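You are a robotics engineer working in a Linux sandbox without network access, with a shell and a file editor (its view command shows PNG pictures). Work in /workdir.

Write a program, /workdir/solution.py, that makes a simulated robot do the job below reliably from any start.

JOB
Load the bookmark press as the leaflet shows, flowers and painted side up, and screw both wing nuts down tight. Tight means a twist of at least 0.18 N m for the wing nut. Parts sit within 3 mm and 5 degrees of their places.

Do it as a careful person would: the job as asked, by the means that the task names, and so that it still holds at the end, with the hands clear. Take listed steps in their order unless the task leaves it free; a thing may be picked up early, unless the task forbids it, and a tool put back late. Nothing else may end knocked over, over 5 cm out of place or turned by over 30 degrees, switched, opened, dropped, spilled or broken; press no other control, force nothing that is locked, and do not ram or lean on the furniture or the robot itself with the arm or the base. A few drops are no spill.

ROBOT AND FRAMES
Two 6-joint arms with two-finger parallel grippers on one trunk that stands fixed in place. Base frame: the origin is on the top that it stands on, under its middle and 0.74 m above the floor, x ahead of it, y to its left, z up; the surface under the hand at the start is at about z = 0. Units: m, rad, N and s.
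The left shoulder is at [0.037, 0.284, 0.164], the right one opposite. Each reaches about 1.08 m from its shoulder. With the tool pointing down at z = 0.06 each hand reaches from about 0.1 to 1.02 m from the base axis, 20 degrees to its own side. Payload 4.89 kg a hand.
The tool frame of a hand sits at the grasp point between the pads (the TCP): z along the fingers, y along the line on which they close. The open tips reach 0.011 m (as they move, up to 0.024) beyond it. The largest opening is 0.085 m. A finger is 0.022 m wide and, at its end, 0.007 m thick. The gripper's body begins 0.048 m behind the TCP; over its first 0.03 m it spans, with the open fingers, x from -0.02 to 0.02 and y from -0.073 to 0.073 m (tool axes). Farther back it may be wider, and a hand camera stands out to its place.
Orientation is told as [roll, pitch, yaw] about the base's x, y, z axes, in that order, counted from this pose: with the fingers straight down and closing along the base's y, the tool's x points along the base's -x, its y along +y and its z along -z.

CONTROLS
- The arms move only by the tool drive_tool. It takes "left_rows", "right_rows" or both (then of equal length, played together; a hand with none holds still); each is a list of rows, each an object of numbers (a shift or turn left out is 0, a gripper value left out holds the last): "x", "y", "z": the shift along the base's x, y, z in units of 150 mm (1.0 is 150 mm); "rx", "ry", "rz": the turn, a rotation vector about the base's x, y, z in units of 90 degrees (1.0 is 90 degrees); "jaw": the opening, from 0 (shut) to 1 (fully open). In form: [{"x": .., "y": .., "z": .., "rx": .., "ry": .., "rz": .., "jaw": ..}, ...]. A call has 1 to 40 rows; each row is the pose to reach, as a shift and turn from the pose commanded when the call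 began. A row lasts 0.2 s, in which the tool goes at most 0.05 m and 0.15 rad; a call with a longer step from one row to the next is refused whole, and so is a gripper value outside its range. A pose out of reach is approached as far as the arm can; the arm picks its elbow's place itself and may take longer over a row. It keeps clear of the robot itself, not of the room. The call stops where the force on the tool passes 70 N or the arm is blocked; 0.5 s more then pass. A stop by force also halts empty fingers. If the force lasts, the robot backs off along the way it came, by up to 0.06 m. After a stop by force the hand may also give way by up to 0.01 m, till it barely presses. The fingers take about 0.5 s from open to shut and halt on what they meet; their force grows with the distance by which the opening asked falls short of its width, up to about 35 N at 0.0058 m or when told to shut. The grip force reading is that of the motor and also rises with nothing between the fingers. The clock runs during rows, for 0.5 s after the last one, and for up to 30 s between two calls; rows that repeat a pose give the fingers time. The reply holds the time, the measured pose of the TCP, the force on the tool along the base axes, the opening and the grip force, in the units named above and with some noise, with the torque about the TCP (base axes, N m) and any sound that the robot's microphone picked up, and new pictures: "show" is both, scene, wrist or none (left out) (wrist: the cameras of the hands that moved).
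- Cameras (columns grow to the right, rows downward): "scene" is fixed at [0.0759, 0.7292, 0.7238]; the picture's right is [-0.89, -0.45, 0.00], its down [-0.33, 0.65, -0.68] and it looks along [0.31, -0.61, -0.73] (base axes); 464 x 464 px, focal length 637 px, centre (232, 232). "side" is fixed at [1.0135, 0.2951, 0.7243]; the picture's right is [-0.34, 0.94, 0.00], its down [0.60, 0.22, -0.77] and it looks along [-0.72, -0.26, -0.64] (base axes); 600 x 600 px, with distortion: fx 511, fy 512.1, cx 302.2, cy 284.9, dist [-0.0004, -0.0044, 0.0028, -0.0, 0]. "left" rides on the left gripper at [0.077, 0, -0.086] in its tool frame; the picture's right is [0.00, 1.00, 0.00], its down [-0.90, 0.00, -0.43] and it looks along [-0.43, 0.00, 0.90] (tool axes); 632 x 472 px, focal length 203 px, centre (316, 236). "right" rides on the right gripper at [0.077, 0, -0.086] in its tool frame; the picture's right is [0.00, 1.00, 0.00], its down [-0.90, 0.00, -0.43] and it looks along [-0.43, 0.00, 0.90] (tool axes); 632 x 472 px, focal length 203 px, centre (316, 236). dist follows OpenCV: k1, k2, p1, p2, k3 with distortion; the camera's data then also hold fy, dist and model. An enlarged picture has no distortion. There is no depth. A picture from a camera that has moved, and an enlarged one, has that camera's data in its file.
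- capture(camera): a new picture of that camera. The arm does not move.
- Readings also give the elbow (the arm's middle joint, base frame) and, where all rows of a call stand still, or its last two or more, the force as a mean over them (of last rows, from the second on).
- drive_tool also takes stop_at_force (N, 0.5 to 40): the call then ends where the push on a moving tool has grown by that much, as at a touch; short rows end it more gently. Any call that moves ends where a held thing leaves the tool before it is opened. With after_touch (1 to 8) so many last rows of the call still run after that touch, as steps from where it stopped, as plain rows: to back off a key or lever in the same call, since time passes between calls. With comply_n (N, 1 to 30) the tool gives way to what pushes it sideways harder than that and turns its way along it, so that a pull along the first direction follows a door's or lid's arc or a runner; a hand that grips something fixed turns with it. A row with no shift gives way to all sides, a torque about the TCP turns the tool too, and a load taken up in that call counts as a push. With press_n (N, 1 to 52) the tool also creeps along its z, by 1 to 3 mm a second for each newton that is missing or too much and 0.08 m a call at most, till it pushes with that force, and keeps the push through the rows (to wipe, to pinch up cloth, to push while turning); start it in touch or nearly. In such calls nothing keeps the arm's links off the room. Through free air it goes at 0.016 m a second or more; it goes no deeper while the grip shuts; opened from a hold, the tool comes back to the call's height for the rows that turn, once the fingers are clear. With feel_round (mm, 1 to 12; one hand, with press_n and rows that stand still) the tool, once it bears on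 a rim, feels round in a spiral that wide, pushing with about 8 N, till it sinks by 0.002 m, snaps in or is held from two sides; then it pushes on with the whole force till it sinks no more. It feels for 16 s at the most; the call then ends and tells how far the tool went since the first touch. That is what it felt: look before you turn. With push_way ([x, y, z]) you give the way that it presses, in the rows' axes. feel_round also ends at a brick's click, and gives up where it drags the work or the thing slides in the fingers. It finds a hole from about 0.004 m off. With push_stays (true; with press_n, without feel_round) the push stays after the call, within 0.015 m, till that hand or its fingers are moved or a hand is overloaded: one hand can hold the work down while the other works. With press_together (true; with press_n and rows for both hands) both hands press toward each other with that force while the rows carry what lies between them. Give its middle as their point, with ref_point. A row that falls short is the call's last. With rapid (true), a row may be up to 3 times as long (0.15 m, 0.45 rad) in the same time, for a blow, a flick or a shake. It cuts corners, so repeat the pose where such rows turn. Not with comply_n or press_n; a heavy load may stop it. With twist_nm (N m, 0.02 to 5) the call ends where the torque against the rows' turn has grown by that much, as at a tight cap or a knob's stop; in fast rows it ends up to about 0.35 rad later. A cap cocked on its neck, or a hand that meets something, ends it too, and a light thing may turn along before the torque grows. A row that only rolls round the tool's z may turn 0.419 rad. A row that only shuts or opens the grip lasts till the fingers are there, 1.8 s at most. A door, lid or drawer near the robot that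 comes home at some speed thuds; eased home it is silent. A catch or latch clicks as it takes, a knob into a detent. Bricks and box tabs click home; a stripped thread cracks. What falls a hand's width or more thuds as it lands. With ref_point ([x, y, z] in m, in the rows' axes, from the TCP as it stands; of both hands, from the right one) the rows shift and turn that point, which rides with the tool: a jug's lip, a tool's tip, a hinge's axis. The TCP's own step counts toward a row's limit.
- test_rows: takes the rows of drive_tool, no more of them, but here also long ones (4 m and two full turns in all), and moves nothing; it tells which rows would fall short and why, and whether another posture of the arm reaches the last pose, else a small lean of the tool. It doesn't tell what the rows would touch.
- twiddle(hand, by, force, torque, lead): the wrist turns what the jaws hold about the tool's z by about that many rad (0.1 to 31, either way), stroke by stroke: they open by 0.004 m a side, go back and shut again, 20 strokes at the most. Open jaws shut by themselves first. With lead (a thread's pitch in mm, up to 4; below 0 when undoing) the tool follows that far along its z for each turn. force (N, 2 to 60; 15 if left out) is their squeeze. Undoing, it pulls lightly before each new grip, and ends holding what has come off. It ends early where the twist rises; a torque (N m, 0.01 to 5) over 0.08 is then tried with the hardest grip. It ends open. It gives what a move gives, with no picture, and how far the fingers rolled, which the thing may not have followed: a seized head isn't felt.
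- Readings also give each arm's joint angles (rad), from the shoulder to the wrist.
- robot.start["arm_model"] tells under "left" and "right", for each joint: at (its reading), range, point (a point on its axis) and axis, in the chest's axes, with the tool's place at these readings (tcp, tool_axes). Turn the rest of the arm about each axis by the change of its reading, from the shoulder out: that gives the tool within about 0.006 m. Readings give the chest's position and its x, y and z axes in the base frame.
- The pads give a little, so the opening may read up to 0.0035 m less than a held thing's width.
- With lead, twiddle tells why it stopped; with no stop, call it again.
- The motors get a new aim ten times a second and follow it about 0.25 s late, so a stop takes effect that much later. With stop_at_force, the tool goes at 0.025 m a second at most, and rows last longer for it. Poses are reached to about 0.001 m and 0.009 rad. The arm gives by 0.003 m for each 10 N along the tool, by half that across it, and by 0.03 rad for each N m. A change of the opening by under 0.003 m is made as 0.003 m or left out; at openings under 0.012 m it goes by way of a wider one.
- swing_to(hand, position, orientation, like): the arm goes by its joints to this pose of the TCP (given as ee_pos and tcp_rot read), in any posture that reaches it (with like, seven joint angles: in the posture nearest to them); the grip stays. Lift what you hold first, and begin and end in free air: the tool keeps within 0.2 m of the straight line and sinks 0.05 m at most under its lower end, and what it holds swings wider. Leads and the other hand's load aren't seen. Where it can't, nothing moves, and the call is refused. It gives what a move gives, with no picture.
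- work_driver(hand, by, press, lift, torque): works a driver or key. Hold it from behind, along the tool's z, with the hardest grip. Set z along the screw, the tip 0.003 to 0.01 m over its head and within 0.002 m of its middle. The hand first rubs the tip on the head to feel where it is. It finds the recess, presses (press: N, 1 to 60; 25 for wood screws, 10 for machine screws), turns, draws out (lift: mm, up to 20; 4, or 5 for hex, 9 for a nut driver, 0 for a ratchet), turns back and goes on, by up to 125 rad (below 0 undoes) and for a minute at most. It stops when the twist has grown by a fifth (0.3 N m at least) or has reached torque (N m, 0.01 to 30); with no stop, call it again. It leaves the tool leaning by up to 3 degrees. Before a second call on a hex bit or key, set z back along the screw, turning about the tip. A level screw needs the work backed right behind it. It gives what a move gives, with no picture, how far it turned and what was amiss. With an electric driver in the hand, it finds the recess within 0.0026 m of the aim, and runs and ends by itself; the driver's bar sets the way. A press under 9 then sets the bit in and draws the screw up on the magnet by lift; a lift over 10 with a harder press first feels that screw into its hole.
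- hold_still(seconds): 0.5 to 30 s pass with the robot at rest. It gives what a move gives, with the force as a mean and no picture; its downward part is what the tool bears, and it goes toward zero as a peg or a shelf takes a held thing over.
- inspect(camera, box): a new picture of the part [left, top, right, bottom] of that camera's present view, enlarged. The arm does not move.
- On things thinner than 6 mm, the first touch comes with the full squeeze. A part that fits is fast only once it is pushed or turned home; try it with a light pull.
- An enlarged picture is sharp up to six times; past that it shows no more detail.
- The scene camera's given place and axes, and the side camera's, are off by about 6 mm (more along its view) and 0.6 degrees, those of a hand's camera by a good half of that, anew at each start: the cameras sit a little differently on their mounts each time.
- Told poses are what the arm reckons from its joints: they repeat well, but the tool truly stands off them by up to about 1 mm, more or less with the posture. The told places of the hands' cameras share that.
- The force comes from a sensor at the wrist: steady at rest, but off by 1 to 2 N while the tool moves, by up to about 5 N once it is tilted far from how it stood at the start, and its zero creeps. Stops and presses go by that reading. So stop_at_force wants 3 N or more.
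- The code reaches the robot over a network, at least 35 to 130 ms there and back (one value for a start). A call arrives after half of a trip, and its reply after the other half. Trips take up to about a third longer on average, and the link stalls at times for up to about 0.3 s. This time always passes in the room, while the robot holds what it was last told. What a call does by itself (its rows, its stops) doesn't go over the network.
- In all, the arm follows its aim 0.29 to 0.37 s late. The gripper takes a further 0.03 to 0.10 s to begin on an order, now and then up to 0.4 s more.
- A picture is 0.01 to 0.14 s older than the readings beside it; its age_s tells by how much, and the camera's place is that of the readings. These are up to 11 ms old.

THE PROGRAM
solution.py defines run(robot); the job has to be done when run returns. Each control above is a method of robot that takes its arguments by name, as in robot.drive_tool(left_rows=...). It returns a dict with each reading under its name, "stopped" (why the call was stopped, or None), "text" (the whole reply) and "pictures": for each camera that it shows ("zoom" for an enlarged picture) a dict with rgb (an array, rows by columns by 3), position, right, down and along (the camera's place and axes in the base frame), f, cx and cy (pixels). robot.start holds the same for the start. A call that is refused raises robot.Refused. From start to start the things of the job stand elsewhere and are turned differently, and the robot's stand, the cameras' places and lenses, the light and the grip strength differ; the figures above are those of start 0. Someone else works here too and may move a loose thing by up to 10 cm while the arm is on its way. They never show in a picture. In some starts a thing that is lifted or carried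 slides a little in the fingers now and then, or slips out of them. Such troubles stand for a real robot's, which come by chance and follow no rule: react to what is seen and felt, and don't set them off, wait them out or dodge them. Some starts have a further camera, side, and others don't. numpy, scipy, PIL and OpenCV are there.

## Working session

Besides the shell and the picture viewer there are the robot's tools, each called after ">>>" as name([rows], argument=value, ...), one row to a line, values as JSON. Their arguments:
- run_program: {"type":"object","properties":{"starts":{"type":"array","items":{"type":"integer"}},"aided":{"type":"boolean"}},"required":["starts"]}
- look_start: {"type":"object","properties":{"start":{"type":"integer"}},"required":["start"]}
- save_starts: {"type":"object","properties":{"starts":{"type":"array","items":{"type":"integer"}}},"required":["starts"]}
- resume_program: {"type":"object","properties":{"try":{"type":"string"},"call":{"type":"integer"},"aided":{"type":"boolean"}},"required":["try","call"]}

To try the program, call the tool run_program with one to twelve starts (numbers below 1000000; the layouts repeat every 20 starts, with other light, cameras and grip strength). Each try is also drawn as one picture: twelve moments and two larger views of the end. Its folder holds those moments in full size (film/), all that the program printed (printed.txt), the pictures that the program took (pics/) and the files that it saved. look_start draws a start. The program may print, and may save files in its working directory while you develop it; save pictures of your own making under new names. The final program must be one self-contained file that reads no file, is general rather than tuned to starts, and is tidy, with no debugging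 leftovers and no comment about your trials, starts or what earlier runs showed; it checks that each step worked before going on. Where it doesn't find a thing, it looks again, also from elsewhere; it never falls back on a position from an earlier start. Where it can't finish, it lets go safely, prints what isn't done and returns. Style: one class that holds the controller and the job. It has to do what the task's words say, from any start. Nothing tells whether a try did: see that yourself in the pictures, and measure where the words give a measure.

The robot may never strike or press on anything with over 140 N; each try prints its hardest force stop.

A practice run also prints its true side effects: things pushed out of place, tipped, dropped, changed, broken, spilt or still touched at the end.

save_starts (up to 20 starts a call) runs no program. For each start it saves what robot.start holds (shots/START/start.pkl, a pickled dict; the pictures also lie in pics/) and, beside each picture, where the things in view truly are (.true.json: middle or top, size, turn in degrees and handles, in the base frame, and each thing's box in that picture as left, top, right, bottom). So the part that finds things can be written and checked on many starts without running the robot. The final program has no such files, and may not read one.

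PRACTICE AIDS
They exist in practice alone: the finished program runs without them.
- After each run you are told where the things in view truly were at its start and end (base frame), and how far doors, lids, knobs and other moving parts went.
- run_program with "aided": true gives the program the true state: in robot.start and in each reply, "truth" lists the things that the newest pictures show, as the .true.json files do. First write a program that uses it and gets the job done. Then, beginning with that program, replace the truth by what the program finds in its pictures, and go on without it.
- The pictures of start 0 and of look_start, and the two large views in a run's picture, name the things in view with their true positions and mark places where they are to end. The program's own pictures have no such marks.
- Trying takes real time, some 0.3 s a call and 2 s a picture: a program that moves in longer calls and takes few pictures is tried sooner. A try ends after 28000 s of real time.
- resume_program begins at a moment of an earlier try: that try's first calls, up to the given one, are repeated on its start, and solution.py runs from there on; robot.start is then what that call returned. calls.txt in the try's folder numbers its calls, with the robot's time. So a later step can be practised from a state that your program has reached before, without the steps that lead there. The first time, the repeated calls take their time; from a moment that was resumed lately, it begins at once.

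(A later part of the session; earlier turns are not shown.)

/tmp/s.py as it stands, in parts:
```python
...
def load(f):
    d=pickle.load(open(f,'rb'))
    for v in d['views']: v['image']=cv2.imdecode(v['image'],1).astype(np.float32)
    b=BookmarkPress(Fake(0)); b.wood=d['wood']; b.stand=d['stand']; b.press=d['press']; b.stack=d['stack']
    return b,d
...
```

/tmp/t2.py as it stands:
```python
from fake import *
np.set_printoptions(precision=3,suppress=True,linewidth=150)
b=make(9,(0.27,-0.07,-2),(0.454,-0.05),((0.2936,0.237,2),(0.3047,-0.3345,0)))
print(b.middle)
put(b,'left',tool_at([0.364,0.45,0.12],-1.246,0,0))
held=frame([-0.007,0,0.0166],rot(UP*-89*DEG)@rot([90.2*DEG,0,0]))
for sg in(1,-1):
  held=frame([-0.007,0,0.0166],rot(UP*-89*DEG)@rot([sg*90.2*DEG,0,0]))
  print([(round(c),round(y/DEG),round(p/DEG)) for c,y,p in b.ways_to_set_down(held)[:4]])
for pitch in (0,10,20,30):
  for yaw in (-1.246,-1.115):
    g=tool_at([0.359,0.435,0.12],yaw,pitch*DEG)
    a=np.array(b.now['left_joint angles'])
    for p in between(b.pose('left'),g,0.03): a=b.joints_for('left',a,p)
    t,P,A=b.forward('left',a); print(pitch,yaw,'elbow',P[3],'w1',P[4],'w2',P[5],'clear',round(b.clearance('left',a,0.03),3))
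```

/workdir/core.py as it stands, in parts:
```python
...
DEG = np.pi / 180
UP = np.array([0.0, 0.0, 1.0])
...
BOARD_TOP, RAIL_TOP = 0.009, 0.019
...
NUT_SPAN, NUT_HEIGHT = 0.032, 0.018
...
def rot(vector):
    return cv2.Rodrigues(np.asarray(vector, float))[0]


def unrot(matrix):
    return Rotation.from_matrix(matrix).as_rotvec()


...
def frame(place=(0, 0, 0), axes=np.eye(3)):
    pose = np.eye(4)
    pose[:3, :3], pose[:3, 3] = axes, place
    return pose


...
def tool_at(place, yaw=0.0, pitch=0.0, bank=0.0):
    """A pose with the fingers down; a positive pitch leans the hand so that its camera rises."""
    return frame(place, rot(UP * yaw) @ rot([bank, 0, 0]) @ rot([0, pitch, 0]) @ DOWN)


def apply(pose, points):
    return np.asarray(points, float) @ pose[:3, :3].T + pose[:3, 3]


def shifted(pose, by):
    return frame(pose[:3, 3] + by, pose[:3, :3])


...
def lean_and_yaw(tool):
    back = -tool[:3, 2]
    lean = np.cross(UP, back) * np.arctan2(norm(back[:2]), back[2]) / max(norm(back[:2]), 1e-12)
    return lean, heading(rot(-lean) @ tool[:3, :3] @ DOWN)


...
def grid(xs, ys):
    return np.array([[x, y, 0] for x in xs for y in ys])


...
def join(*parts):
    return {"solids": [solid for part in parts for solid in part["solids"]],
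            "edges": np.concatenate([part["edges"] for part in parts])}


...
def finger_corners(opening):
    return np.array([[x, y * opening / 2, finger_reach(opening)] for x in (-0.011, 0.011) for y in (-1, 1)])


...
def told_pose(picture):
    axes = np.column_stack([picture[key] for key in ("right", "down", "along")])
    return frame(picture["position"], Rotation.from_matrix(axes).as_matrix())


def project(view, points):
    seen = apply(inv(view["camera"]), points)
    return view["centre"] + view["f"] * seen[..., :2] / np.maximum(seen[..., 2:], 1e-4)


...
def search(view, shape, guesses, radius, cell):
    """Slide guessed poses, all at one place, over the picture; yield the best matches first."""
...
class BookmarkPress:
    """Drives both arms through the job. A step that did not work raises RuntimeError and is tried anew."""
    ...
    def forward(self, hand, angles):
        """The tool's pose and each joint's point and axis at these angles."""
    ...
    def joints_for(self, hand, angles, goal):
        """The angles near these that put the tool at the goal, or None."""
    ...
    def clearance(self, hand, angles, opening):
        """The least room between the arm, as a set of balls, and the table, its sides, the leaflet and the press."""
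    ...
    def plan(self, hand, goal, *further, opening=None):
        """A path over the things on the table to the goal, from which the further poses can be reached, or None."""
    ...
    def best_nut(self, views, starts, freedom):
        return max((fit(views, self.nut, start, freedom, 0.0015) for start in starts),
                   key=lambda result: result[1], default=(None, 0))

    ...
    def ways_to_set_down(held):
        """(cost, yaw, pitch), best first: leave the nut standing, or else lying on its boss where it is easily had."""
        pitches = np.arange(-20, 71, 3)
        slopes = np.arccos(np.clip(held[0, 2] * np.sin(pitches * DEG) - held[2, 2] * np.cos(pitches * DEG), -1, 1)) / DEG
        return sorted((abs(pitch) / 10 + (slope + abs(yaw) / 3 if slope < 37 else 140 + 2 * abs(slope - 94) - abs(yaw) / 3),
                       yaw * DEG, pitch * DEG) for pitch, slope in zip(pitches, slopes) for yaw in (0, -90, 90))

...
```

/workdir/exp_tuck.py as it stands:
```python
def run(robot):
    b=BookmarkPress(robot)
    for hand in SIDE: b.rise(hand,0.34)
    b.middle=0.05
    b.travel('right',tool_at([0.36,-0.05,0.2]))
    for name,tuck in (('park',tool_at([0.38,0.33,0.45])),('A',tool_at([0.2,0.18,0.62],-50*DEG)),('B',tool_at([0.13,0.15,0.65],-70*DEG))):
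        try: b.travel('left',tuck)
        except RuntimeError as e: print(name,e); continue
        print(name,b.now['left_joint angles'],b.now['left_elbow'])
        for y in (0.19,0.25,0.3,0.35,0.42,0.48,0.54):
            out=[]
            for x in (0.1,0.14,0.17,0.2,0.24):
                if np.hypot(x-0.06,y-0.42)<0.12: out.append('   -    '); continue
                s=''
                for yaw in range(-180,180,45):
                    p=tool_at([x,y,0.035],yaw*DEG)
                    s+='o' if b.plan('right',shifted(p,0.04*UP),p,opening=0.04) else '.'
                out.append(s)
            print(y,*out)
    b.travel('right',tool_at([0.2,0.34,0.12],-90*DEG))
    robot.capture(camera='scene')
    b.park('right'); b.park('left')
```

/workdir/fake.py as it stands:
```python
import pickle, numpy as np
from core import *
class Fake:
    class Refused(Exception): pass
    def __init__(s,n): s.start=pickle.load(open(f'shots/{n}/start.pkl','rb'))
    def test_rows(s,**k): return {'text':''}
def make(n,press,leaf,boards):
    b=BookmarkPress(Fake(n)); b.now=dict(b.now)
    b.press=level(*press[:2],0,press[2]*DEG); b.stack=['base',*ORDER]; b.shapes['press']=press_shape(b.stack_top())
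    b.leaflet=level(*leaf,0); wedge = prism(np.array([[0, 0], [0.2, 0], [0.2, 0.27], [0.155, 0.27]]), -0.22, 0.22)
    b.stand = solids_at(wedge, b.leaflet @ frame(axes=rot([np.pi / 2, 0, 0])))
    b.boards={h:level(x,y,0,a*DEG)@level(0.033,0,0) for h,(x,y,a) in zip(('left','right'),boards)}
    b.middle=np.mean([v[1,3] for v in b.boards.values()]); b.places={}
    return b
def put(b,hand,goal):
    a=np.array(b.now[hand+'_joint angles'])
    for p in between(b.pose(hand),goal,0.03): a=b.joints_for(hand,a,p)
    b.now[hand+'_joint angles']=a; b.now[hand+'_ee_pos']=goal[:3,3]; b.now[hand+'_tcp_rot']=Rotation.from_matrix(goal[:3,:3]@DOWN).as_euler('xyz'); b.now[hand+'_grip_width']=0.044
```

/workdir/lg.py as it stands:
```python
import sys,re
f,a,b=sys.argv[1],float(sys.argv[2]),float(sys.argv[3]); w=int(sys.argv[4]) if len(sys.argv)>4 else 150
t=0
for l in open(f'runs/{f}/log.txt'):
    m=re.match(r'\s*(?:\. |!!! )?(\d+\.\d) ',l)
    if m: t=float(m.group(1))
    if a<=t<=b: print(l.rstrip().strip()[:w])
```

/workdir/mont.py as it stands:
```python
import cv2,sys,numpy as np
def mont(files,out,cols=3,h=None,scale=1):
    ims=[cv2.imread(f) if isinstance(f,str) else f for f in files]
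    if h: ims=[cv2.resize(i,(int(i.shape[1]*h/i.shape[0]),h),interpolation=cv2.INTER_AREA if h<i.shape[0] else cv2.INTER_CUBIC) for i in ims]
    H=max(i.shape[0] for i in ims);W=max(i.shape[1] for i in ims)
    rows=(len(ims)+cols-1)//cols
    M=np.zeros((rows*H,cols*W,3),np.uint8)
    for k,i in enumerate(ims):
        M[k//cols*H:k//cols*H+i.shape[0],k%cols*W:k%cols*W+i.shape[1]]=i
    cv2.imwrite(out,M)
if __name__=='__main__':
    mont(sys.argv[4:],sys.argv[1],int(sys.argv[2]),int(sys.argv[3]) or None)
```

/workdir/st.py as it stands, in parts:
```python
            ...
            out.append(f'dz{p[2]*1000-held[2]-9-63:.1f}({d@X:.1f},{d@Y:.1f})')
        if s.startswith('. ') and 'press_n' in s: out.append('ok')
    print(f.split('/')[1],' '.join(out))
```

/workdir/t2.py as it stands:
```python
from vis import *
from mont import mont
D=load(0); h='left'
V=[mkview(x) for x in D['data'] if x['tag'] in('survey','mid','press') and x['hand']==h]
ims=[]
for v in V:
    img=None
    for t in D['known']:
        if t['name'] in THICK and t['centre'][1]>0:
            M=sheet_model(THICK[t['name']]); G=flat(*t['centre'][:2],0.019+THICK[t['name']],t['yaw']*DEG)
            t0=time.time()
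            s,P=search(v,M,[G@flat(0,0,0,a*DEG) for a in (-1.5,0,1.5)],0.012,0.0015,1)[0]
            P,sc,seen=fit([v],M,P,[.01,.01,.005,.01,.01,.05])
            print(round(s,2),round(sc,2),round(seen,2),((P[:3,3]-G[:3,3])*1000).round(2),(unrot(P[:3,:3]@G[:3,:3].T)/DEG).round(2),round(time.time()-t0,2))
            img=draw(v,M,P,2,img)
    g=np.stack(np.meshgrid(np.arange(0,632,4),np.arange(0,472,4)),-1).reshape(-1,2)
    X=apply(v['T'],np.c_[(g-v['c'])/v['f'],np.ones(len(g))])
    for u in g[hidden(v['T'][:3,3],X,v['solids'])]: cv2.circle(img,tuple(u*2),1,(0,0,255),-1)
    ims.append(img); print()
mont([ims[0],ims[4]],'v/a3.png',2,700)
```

View /workdir/runs/040_start9/film/09_1209s.png

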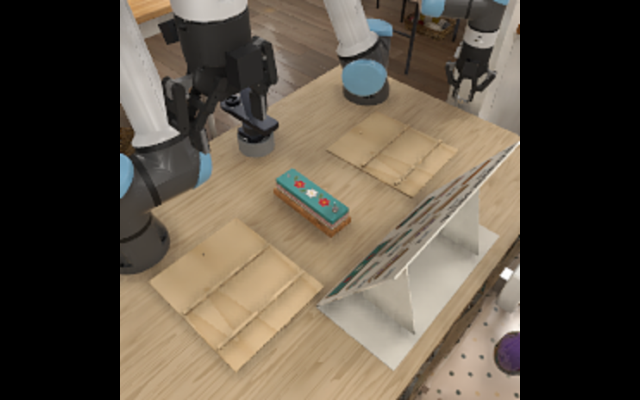

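```bash
cd /workdir && cp /tmp/t2.py t2.py && python3 t2.py; cat shots/9/pics/000_side.json; python3 mont.py v/m.png 2 600 shots/9/pics/000_side.png shots/9/pics/000_left.png
```

```text
-0.04817415830440874
[(111, -90, 4), (111, 90, 4), (116, -90, 7), (116, 90, 7)]
[(27, 0, 70), (30, 0, 67), (32, 0, 64), (35, 0, 61)]
0 -1.246 elbow [-0.09   0.327  0.551] w1 [0.209 0.497 0.362] w2 [0.272 0.386 0.362] clear 0.045
0 -1.115 elbow [-0.09   0.327  0.551] w1 [0.209 0.497 0.362] w2 [0.272 0.386 0.362] clear 0.045
10 -1.246 elbow [-0.08   0.359  0.561] w1 [0.234 0.479 0.358] w2 [0.279 0.36  0.358] clear 0.063
10 -1.115 elbow [-0.075  0.361  0.563] w1 [0.239 0.481 0.36 ] w2 [0.284 0.362 0.36 ] clear 0.061
20 -1.246 elbow [-0.057  0.386  0.571] w1 [0.26  0.458 0.351] w2 [0.288 0.334 0.351] clear 0.083
20 -1.115 elbow [-0.048  0.388  0.574] w1 [0.269 0.462 0.356] w2 [0.298 0.338 0.356] clear 0.08
30 -1.246 elbow [-0.024  0.404  0.58 ] w1 [0.286 0.436 0.342] w2 [0.299 0.31  0.342] clear 0.105
30 -1.115 elbow [-0.013  0.404  0.583] w1 [0.3   0.441 0.349] w2 [0.315 0.315 0.349] clear 0.101
{"position": [0.0274, 0.7797, 0.5056], "right": [-0.9352, -0.354, 0.0], "down": [-0.159, 0.4201, -0.8934], "along": [0.3163, -0.8356, -0.4492], "f": 775.0, "cx": 302.2, "cy": 284.9, "fy": 776.8, "dist": [-0.0004, -0.0044, 0.0028, -0.0, 0], "model": "radial", "age_s": 0.101}
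```

View /workdir/v/m.png

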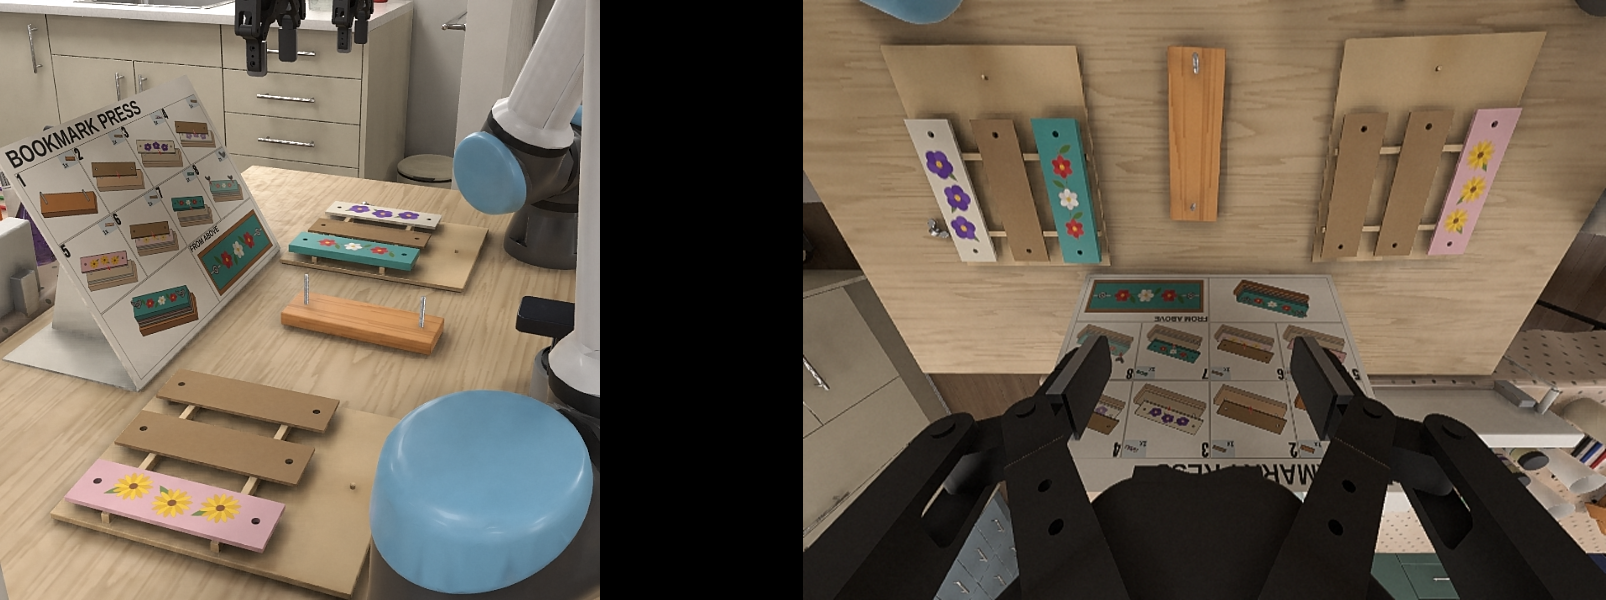

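```bash
cd /workdir && ls runs/040_start9/pics | grep -E "^(88[0-9]|91[0-9]|92[0-9])_" | head; cat > t2.py <<'E'
from fake import *
import json
np.set_printoptions(precision=3,suppress=True,linewidth=150)
b=make(9,(0.27,-0.07,-2),(0.454,-0.05),((0.2936,0.237,2),(0.3047,-0.3345,0)))
import glob
f=sorted(glob.glob('runs/040_start9/pics/88[5-7]_left.json'))[0]
tool=told_pose(json.load(open(f)))@inv(b.mount['left'])
print(tool,lean_and_yaw(tool))
put(b,'left',tool)
held=frame([-0.0065,0,0.0168],rot(UP*-89.6*DEG)@rot([-90.2*DEG,0,0]))
b.now['left_grip_width']=0.0316
points = np.r_[apply(held, b.nut["edges"][:, 0]), finger_corners(NUT_SPAN)]
spots = apply(b.boards['left'], grid([-0.008], np.array([0.084, 0.034])))
for (_, yaw, pitch), spot in itertools.product(b.ways_to_set_down(held), spots):
    t = tool_at([0, 0, 0], yaw, pitch)
    t = shifted(t, [*(spot - apply(t, held[:3, 3]))[:2], BOARD_TOP - apply(t, points)[:, 2].min()])
    path = b.plan('left', shifted(t, 0.025 * UP), t)
    if path: print(yaw,pitch/DEG,spot); break
a=np.array(b.now['left_joint angles'])
for p in [tool]+path[:9]:
    a=b.joints_for('left',a,p)
    t,P,A=b.forward('left',a); print(t[:3,3],round(lean_and_yaw(t)[1],2),'elbow',P[3],'w1',P[4],'w2',P[5],'clear',round(b.clearance('left',a,0.03),3),a)
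E
python3 t2.py
```

```text
885_right.json
885_right.png
886_zoom.json
886_zoom.png
889_right.json
889_right.png
912_left.json
912_left.png
915_left.json
915_left.pngTraceback (most recent call last):
  File "/workdir/t2.py", line 6, in <module>
    f=sorted(glob.glob('runs/040_start9/pics/88[5-7]_left.json'))[0]
      ~~~~~~~~~~~~~~~~~~~~~~~~~~~~~~~~~~~~~~~~~~~~~~~~~~~~~~~~~~~^^^
IndexError: list index out of range
```

```bash
cd /workdir && python3 - <<'E'
import json,glob,re
for f in sorted(glob.glob('runs/040_start9/pics/*_left.json'),key=lambda f:int(re.search(r'(\d+)_left',f).group(1))):
    j=json.load(open(f)); p=j['position']
    if p[1]>0.44 and int(re.search(r'(\d+)_left',f).group(1))>700: print(f,p,j['along'])
E
```

```text
runs/040_start9/pics/922_left.json [0.3194, 0.4635, 0.2555] [0.2526, -0.3547, -0.9002]
runs/040_start9/pics/932_left.json [0.3371, 0.5216, 0.148] [0.1445, -0.4142, -0.8987]
runs/040_start9/pics/941_left.json [0.3378, 0.5216, 0.2042] [0.1397, -0.4076, -0.9024]
runs/040_start9/pics/954_left.json [0.3211, 0.463, 0.2561] [0.2444, -0.3533, -0.9031]
runs/040_start9/pics/963_left.json [0.3394, 0.523, 0.148] [0.1314, -0.4118, -0.9017]
runs/040_start9/pics/973_left.json [0.3402, 0.5233, 0.2043] [0.133, -0.4125, -0.9012]
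runs/040_start9/pics/986_left.json [0.3212, 0.4625, 0.2557] [0.2433, -0.3502, -0.9045]
runs/040_start9/pics/995_left.json [0.3442, 0.5231, 0.1482] [0.1094, -0.4205, -0.9007]
runs/040_start9/pics/1010_left.json [0.3219, 0.4629, 0.2556] [0.2449, -0.3537, -0.9028]
runs/040_start9/pics/1050_left.json [0.332, 0.4583, 0.256] [0.244, -0.3502, -0.9043]
```

```bash
cd /workdir && ls runs/040_start9/pics/0[0-2]*_left.png | head -8; python3 mont.py v/m.png 2 560 $(ls runs/040_start9/pics/0[0-2]*_left.png | sed -n '3,4p') shots/9/pics/000_scene.png shots/9/pics/000_right.png; for f in $(ls runs/040_start9/pics/0[0-2]*_left.json | sed -n '3,4p'); do cat $f; echo; done
```

```text
runs/040_start9/pics/000_left.png
runs/040_start9/pics/009_left.png
runs/040_start9/pics/012_left.png
runs/040_start9/pics/016_left.png
runs/040_start9/pics/020_left.png
runs/040_start9/pics/023_left.png
runs/040_start9/pics/027_left.png
{"position": [0.2924, 0.3294, 0.3053], "right": [-0.0008, 1.0, -0.0021], "down": [0.9028, 0.0017, 0.4301], "along": [0.4301, -0.0015, -0.9028], "f": 203.2, "cx": 316.0, "cy": 236.0, "age_s": 0.039}
{"position": [0.3662, 0.1875, 0.3052], "right": [-0.9409, -0.3385, 0.0012], "down": [-0.3044, 0.8475, 0.4349], "along": [-0.1483, 0.4089, -0.9005], "f": 203.2, "cx": 316.0, "cy": 236.0, "age_s": 0.053}
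```

View /workdir/v/m.png

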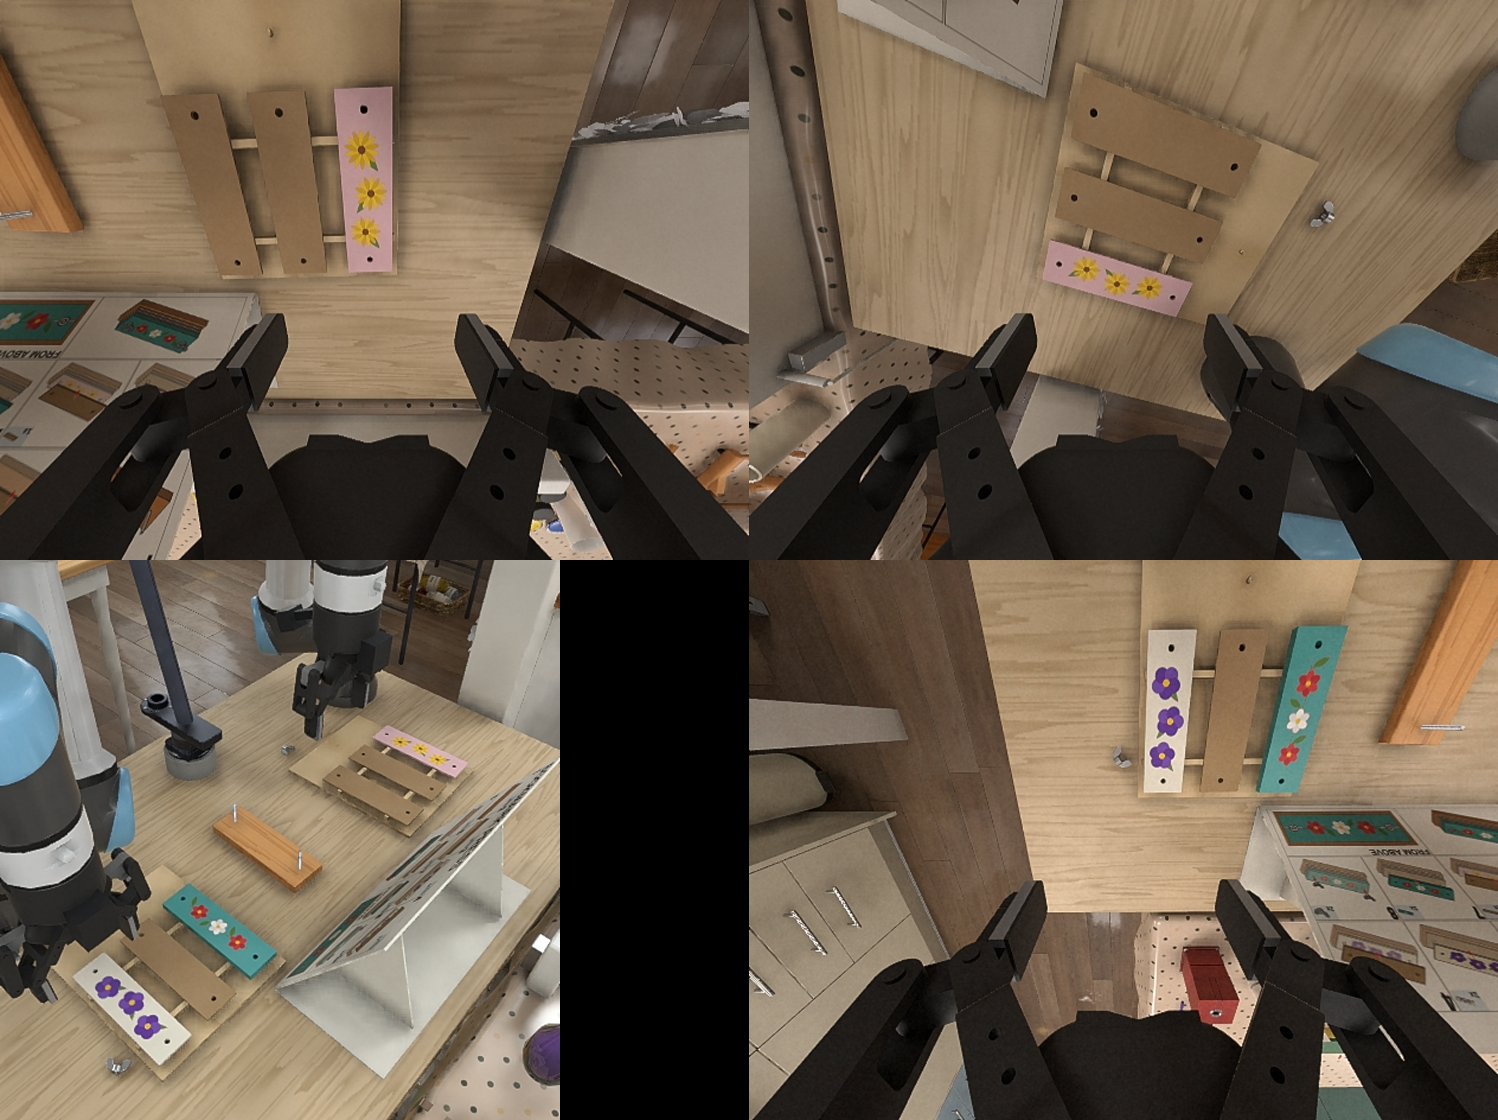

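```bash
cd /workdir && sed -i "s/^f=sorted.*/f='runs\/040_start9\/pics\/941_left.json'/" t2.py && python3 t2.py | cut -c1-200
```

```text
[[-0.328  0.945 -0.001  0.363]
 [ 0.945  0.328 -0.001  0.448]
 [-0.001 -0.001 -1.     0.119]
 [ 0.     0.     0.     1.   ]] (array([-0.001,  0.001,  0.   ]), np.float64(-1.23704288304346))
0.0 70.0 [0.316 0.322 0.   ]
[0.363 0.448 0.119] -1.24 elbow [-0.079  0.326  0.555] w1 [0.211 0.505 0.361] w2 [0.278 0.396 0.361] clear 0.037 [-0.551 -0.406  0.     2.493  2.086  1.57  -1.788]
[0.363 0.448 0.12 ] -1.24 elbow [-0.08   0.326  0.554] w1 [0.211 0.505 0.362] w2 [0.278 0.396 0.362] clear 0.037 [-0.551 -0.408  0.     2.49   2.081  1.57  -1.788]
[0.361 0.441 0.12 ] -1.17 elbow [-0.07   0.34   0.561] w1 [0.229 0.505 0.368] w2 [0.29  0.394 0.368] clear 0.037 [-0.503 -0.366  0.     2.453  2.025  1.603 -1.67 ]
[0.359 0.434 0.12 ] -1.1 elbow [-0.058  0.354  0.567] w1 [0.247 0.505 0.372] w2 [0.303 0.391 0.372] clear 0.037 [-0.459 -0.324  0.     2.415  1.968  1.63  -1.555]
[0.357 0.427 0.12 ] -1.03 elbow [-0.045  0.366  0.572] w1 [0.265 0.504 0.376] w2 [0.317 0.388 0.376] clear 0.038 [-0.419 -0.281  0.     2.377  1.909  1.653 -1.442]
[0.355 0.42  0.12 ] -0.96 elbow [-0.03   0.376  0.577] w1 [0.283 0.502 0.378] w2 [0.331 0.384 0.378] clear 0.04 [-0.383 -0.238  0.     2.34   1.849  1.671 -1.332]
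[0.354 0.413 0.12 ] -0.89 elbow [-0.015  0.385  0.581] w1 [0.302 0.5   0.38 ] w2 [0.345 0.381 0.38 ] clear 0.041 [-0.349 -0.194  0.     2.304  1.789  1.684 -1.224]
[0.352 0.406 0.12 ] -0.82 elbow [0.002 0.394 0.584] w1 [0.32  0.498 0.38 ] w2 [0.36  0.378 0.38 ] clear 0.044 [-0.318 -0.15   0.     2.268  1.728  1.694 -1.118]
[0.35  0.399 0.12 ] -0.76 elbow [0.019 0.401 0.587] w1 [0.338 0.496 0.38 ] w2 [0.375 0.374 0.38 ] clear 0.046 [-0.289 -0.105  0.     2.232  1.669  1.701 -1.015]
[0.348 0.392 0.12 ] -0.69 elbow [0.037 0.407 0.588] w1 [0.357 0.493 0.378] w2 [0.39  0.37  0.378] clear 0.049 [-0.263 -0.06   0.     2.198  1.61   1.705 -0.914]
```

```bash
cd /workdir && sed -i "s/out.append('ok')/out.append('ok%.1f'%(eval(re.findall(r'\\\\[[-\\\\d., e]+\\\\]',s)[1])[2]*1000-held[2]-72))/" st.py && python3 st.py 037 038 039 040 | sed 's/([^)]*)//g' | cut -c1-200
```

```text
037_start14 |r dz-3.3 ok-3.8 |r dz-2.5 ok-3.3
037_start15 |l |l dz-1.1 dz-2.9 ok-3.6
037_start16 |r dz-3.0 ok-4.1
037_start18 |r dz-2.9 ok-3.6 |r dz-3.3 ok-3.6
037_start3 |r dz-3.4 ok-3.9 |l dz-2.8 ok-3.3
037_start8 |r dz-2.7 ok-3.3 |l dz-2.9 ok-3.5
038_start0 |l |l dz-2.9 ok-3.6 |r dz-2.8 ok-3.7
038_start15 |l dz-2.8 ok-3.4 |r dz0.5 dz-0.5 dz-0.6 dz-0.7 |r dz-2.5 ok-3.0
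038_start16 |l dz-2.7 ok-3.5 |r dz-3.1 ok-3.6
038_start2 |l dz-2.8 ok-3.4 |r dz-3.1 ok-3.7
038_start5 |r dz-3.1 ok-3.7 |l dz-2.9 ok-3.4
038_start6 |l dz-1.4 dz-1.5 dz-1.6 ok-3.0 |l dz-0.8 dz-3.0 ok-3.5
039_start10 |r dz-1.0 dz-3.0 ok-3.4 |l dz-2.6 ok-3.1
039_start13 |l dz-2.9 ok-3.7 |l |r dz-3.1 ok-3.6
039_start17 |l dz-2.7 ok-3.5 |l dz-2.4 ok-3.1
039_start19 |l dz-2.9 ok-3.4 |r dz-3.3 ok-3.6
040_start1 |r dz-2.7 ok-3.6 |l dz-2.7 ok-3.4
040_start11 |l dz-2.9 ok-3.6 |r dz-3.4 ok-3.9
040_start12 |l dz-3.1 ok-3.6 |r dz-3.3 ok-3.8
040_start4 |l |r dz-3.6 ok-4.4 |l |l dz-2.0 ok-2.7
040_start7 |r dz-2.5 ok-3.5 |l dz-2.9 ok-3.5
040_start9 |r dz-1.8 ok-1.9 |r dz-2.9 ok-3.4 |l dz-1.4 dz-1.1 dz-0.9 dz-1.5 ok-1.6
```

```bash
cd /workdir && python3 lg.py 040_start9 1469 1530 190 | grep -v "best_nut\|see_board\|examine\|TRUTH [cpd]\|hardest press.*\]$" | cut -c1-150 | head -24; python3 lg.py 040_start9 1469 1530 190 | grep "stop_at_force\|press_n" | cut -c1-130; grep -n " 751.8 s" runs/040_start9/calls.txt; grep -n " 1267.8 s\| 1279.8 s" runs/038_start15/calls.txt; awk '$2>1478 && $2<1484' runs/040_start9/calls.txt; cp solution.py v/solution_040.py
```

```text
HOLD 0.032 37.3 4.5
-> see_held_nut  [-0.3 0.1 22.1 h90.0 t179.6] [0.65, 0.65, 0.41, 0.38]
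-> take_nut  (left [-0.3 0.1 22.1 h90.0 t179.6])
1469.4 start_thread left [-0.3 0.1 22.1 h90.0 t179.6]
-> stroke_start  1.658
-> see_held_nut  [-1.0 -0.2 22.1 h89.7 t178.7] [0.41, 0.41, 0.41, 0.35]
-> see_bolt  [ 0.1933 -0.0647  0.063 ] [0.6, 0.6, 0.37]
-> see_held_nut  [-1.1 -0.5 22.3 h88.1 t177.0] [0.43, 0.39, 0.39, 0.37]
-> see_press  True [0.65, 0.65, 0.65, 0.53] [272.0 -67.7 0.0 h-2.5 t0.0]
-> see_held_nut  [-1.1 -0.5 22.3 h88.1 t177.1] [0.41, 0.38, 0.38, 0.35]
-> see_bolt  [ 0.1937 -0.0647  0.063 ] [0.65, 0.64, 0.4]
-> see_held_nut  [-1.0 -0.7 22.2 h87.1 t177.7] [0.43, 0.4, 0.37, 0.34]
-> see_bolt  [ 0.1936 -0.0647  0.063 ] [0.6, 0.59, 0.42]
-> see_held_nut  [-1.0 -0.8 22.0 h86.4 t178.6] [0.44, 0.43, 0.38, 0.32]
-> see_bolt  [ 0.1933 -0.0643  0.063 ] [0.65, 0.46, 0.41]
. 1512.9 {'press_n': 3, 'twist_nm': 0.12, 'ref_point': [0.0006576020229743429, 0.0009511451213408251, -0.022032474226983876]}  [0.1946, -0.063, 0.0924
1516.4 tighten -1
1516.4 see_nut_on_bolt -1
TRUTH bookmark press base (0.271, -0.069, 0.031) -2.0 0
TRUTH wing nut (0.193, -0.066, 0.069) 1.0 0
TRUTH wing nut (0.349, -0.072, 0.063) 130.0 0
. 1480.7 {'stop_at_force': 3} row 9 (left hand): F by as much [0.1934, -0.0658, 0.0927] 1.661 F [-0.2, 0.3, 1.8] Mz 0.01 w 0.0316 
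. 1492.2 {'stop_at_force': 3} row 8 (left hand): F by as much [0.1933, -0.0665, 0.0932] 1.653 F [-0.4, 0.3, 1.8] Mz 0.02 w 0.0316 
. 1500.5 {'stop_at_force': 3} row 8 (left hand): F by as much [0.1933, -0.0666, 0.0933] 1.655 F [-0.8, 0.4, 2.1] Mz 0.03 w 0.0316 
. 1509.0 {'stop_at_force': 3} row 9 (left hand): F by as much [0.1918, -0.0649, 0.0925] 1.662 F [-0.7, 0.4, 1.5] Mz 0.02 w 0.0316 
. 1512.9 {'press_n': 3, 'twist_nm': 0.12, 'ref_point': [0.0006576020229743429, 0.0009511451213408251, -0.022032474226983876]}  [0.
601:601 751.8 s drive_tool
923:923 1267.8 s drive_tool
937:937 1279.8 s drive_tool
1106 1478.3 s drive_tool
1107 1480.7 s drive_tool
1108 1480.7 s test_rows
1109 1482.4 s drive_tool
1110 1482.5 s capture
1111 1482.6 s inspect
1112 1483.4 s test_rows
```

```bash
cd /workdir && F=$(ls runs/040_start9/*see_held_nut.jpg | tail -5 | head -4); echo $F; python3 mont.py v/m.png 4 380 $F $(ls runs/038_start15/*see_held_nut.jpg | tail -7 | head -4); sed -n 675,706p core.py
```

```text
runs/040_start9/o229_see_held_nut.jpg runs/040_start9/o232_see_held_nut.jpg runs/040_start9/o234_see_held_nut.jpg runs/040_start9/o237_see_held_nut.jpg

    def view(self, hand, picture):
        image, centre = picture["rgb"].astype(np.float32), np.array([picture["cx"], picture["cy"]]) - 0.5
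        f = picture["f"]
        if picture.get("dist") is not None:
            lens, ideal = (np.array([[f, 0, centre[0]], [0, fy, centre[1]], [0, 0, 1]]) for fy in (picture["fy"], f))
            image = cv2.undistort(image, lens, np.array(picture["dist"], float), None, ideal)
        tool = self.pose(hand)
        return {"hand": hand, "image": cv2.GaussianBlur(image, (0, 0), 0.6), "f": f, "centre": centre,
                "camera": tool @ self.mount[hand], "solids": solids_at(gripper_shape(self.opening(hand)), tool) + self.stand}

    def look(self, hand):
        return self.view(hand, self.call("capture", camera=hand)["pictures"][hand])

    def magnify(self, view, point, size):
        """An enlarged picture of about this size (m) round a point."""
        whole = np.array(view["image"].shape[1::-1])
        pixels = np.ptp(project(view, point + size / 2 * np.r_[np.eye(3), -np.eye(3)]), axis=0).max()
        half = whole / 2 * np.clip(pixels / whole[1], 1 / 6, 0.9)
        middle = np.clip(project(view, point), half + 1, whole - half - 1)
        reply = self.call("inspect", camera=view["hand"], box=np.r_[middle - half, middle + half].astype(int).tolist())
        zoom = self.view(view["hand"], reply["pictures"]["zoom"])
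        return dict(zoom, image=cv2.GaussianBlur(zoom["image"], (0, 0), 0.8), solids=view["solids"])

    def survey(self, hand, stations):
        self.choose(hand)
        self.grip(hand, 0.085)
        views = []
        for x, y, z, yaw in stations:
            self.travel(hand, tool_at([x, y * SIDE[hand], z], yaw * DEG * SIDE[hand]))
            views.append(self.look(hand))
        return views
```

View /workdir/v/m.png

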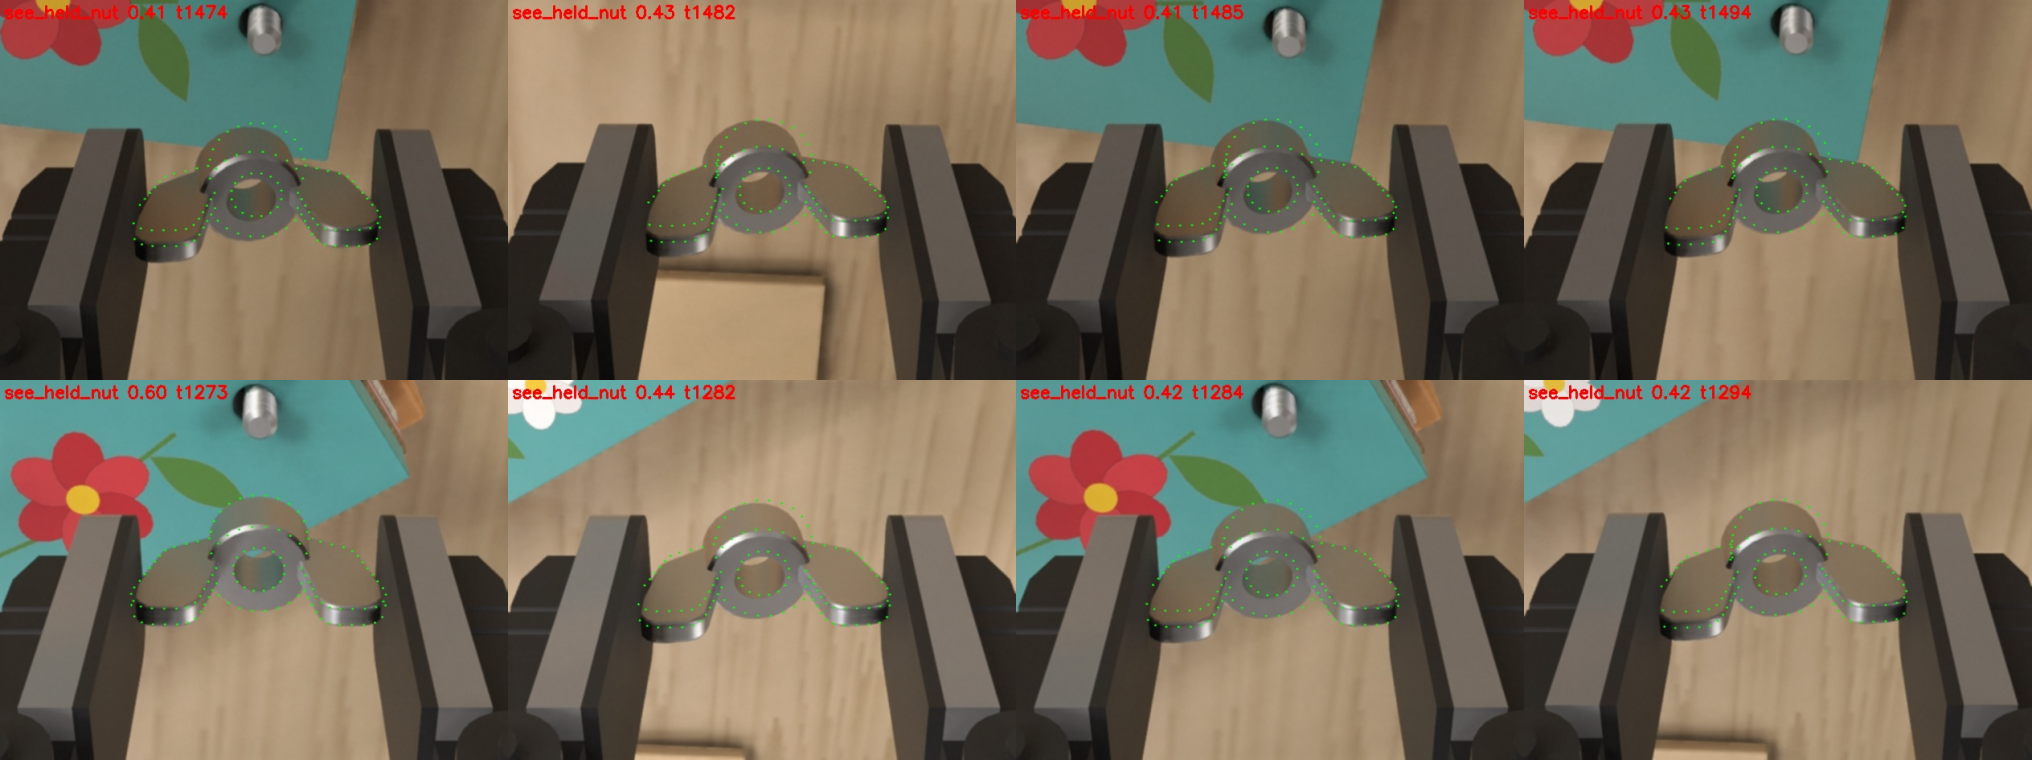

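```bash
cd /workdir && cat > t3.py <<'E'
from fake import *
import json,glob,re,sys
from PIL import Image
def zooms(run,lo,hi):
    fs=sorted(glob.glob(f'runs/{run}/pics/*.json'),key=lambda f:int(re.search(r'pics/(\d+)',f).group(1)))
    for i,f in enumerate(fs):
        n=int(re.search(r'pics/(\d+)',f).group(1))
        if lo<=n<=hi and 'zoom' in f and 'zoom' not in fs[i-1]: yield n,f,re.search(r'_(left|right)',fs[i-1]).group(1)
for run,s,lo,hi in (('040_start9',9,1170,1270),('040_start9',9,620,660),('038_start15',15,930,1070)):
  b=BookmarkPress(Fake(s))
  for n,f,hand in zooms(run,lo,hi):
    j=json.load(open(f)); img=np.array(Image.open(f[:-4]+'png').convert('RGB')).astype(np.float32)
    cam=told_pose(j); tool=cam@inv(b.mount[hand])
    if tool[2,3]<0.11 or j['f']<1000: continue
    v=dict(image=cv2.GaussianBlur(img,(0,0),1.0),f=j['f'],centre=np.array([j['cx'],j['cy']])-.5,camera=cam,solids=[],hand=hand)
    held=frame([0,0,0.0225],rot(UP*np.pi/2)@rot([np.pi,0,0]))
    if norm(project(v,apply(tool,held[:3,3]))-[316,236])>120: continue
    out=[]
    for free,rolls in (((0.003,0.003,0.001,0.1,0.02,0.05),(0,)),((0.003,0.003,0.001,0.1,0.06,0.05),(0,-9,9))):
        G=[tool@frame(held[:3,3],rot([r*DEG,0,0])@rot([0,p*DEG,0])@held[:3,:3]) for p in range(-20,21,10) for r in rolls]
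        st=[*itertools.islice(search(v,b.nut,G,0.008,0.0004),6)]
        p,sup=b.best_nut([v],st,free)
        if p is None: continue
        h=inv(tool)@p
        out.append(f'{sup:.2f} {(h[:3,3]*1000).round(1)} rot {(unrot(h[:3,:3]@held[:3,:3].T)/DEG).round(1)}')
    print(run,n,hand,' | '.join(out))
E
python3 t3.py
```

```text
040_start9 1170 left 0.41 [ 3.7 -2.3 22.3] rot [ 0.4 -7.9 -1.2] | 0.65 [ 3.2 -2.4 22.7] rot [10.3  0.7  0.1]
040_start9 1174 left 0.40 [ 3.7 -2.2 22.4] rot [ 0.3 -7.6 -1.2] | 0.65 [ 3.1 -2.4 22.8] rot [10.2  0.8  0. ]
040_start9 1185 left 0.41 [ 3.7 -2.3 22.4] rot [ 0.3 -7.4 -1.2] | 0.65 [ 3.1 -2.5 22.8] rot [10.2  0.8  0. ]
040_start9 1195 left 0.42 [ 3.7 -2.3 22.4] rot [ 0.4 -7.4 -1.2] | 0.64 [ 3.1 -2.5 22.8] rot [10.2  0.8 -0. ]
040_start9 636 right 0.65 [ 1.1  4.5 22.4] rot [-0.   1.6 -0.1] | 0.66 [ 1.1  4.5 22.4] rot [-0.1  1.6 -0.1]
040_start9 641 right 0.43 [-0.2  5.4 22.3] rot [-0.4  9.2  2.1] | 0.66 [ 0.1  5.6 22. ] rot [-9.4  1.6  0.9]
038_start15 968 right 0.65 [ 1.4 -0.9 22.2] rot [0.1 1.5 0.1] | 0.65 [ 1.4 -0.9 22.2] rot [0.2 1.4 0.1]
038_start15 973 right 0.57 [ 1.3 -0.8 22.3] rot [0.2 0.5 0.8] | 0.57 [ 1.3 -0.8 22.3] rot [0.5 0.6 1. ]
038_start15 984 right 0.57 [ 1.4 -0.8 22.1] rot [0.1 0.6 0.4] | 0.58 [ 1.4 -0.8 22.1] rot [0.3 0.6 0.6]
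038_start15 988 right 0.57 [ 1.3 -0.8 22.3] rot [0.2 0.6 0.8] | 0.58 [ 1.3 -0.8 22.3] rot [0.5 0.6 1. ]
038_start15 998 right 0.39 [-0.3 -1.7 22.5] rot [ 0.3  8.3 -1.1] | 0.55 [ 0.5 -1.6 21.8] rot [7.8 1.4 0. ]
038_start15 1002 right 0.40 [-0.5 -1.7 22.4] rot [ 0.3  7.7 -0.5] | 0.54 [ 0.5 -1.7 21.8] rot [8.2 1.3 0.6]
038_start15 1012 right 0.39 [-0.3 -1.6 22.4] rot [ 0.2  8.4 -0.9] | 0.56 [ 0.5 -1.7 21.8] rot [ 7.9  1.7 -0.4]
038_start15 1016 right 0.39 [ 0.4 -1.4 22.4] rot [ 0.1 -6.7  0.6] | 0.56 [ 0.4 -1.7 21.9] rot [8.3 1.1 0.4]
038_start15 1052 right 0.63 [ 2.  -0.8 22. ] rot [ 0.2 -0.4 -1. ] | 0.62 [ 2.  -0.8 22. ] rot [ 0.4 -0.4 -0.8]
038_start15 1057 right 0.58 [ 1.9 -0.8 22.3] rot [ 0.2 -0.6 -0.3] | 0.59 [ 1.9 -0.8 22.3] rot [ 0.5 -0.6 -0.1]
```

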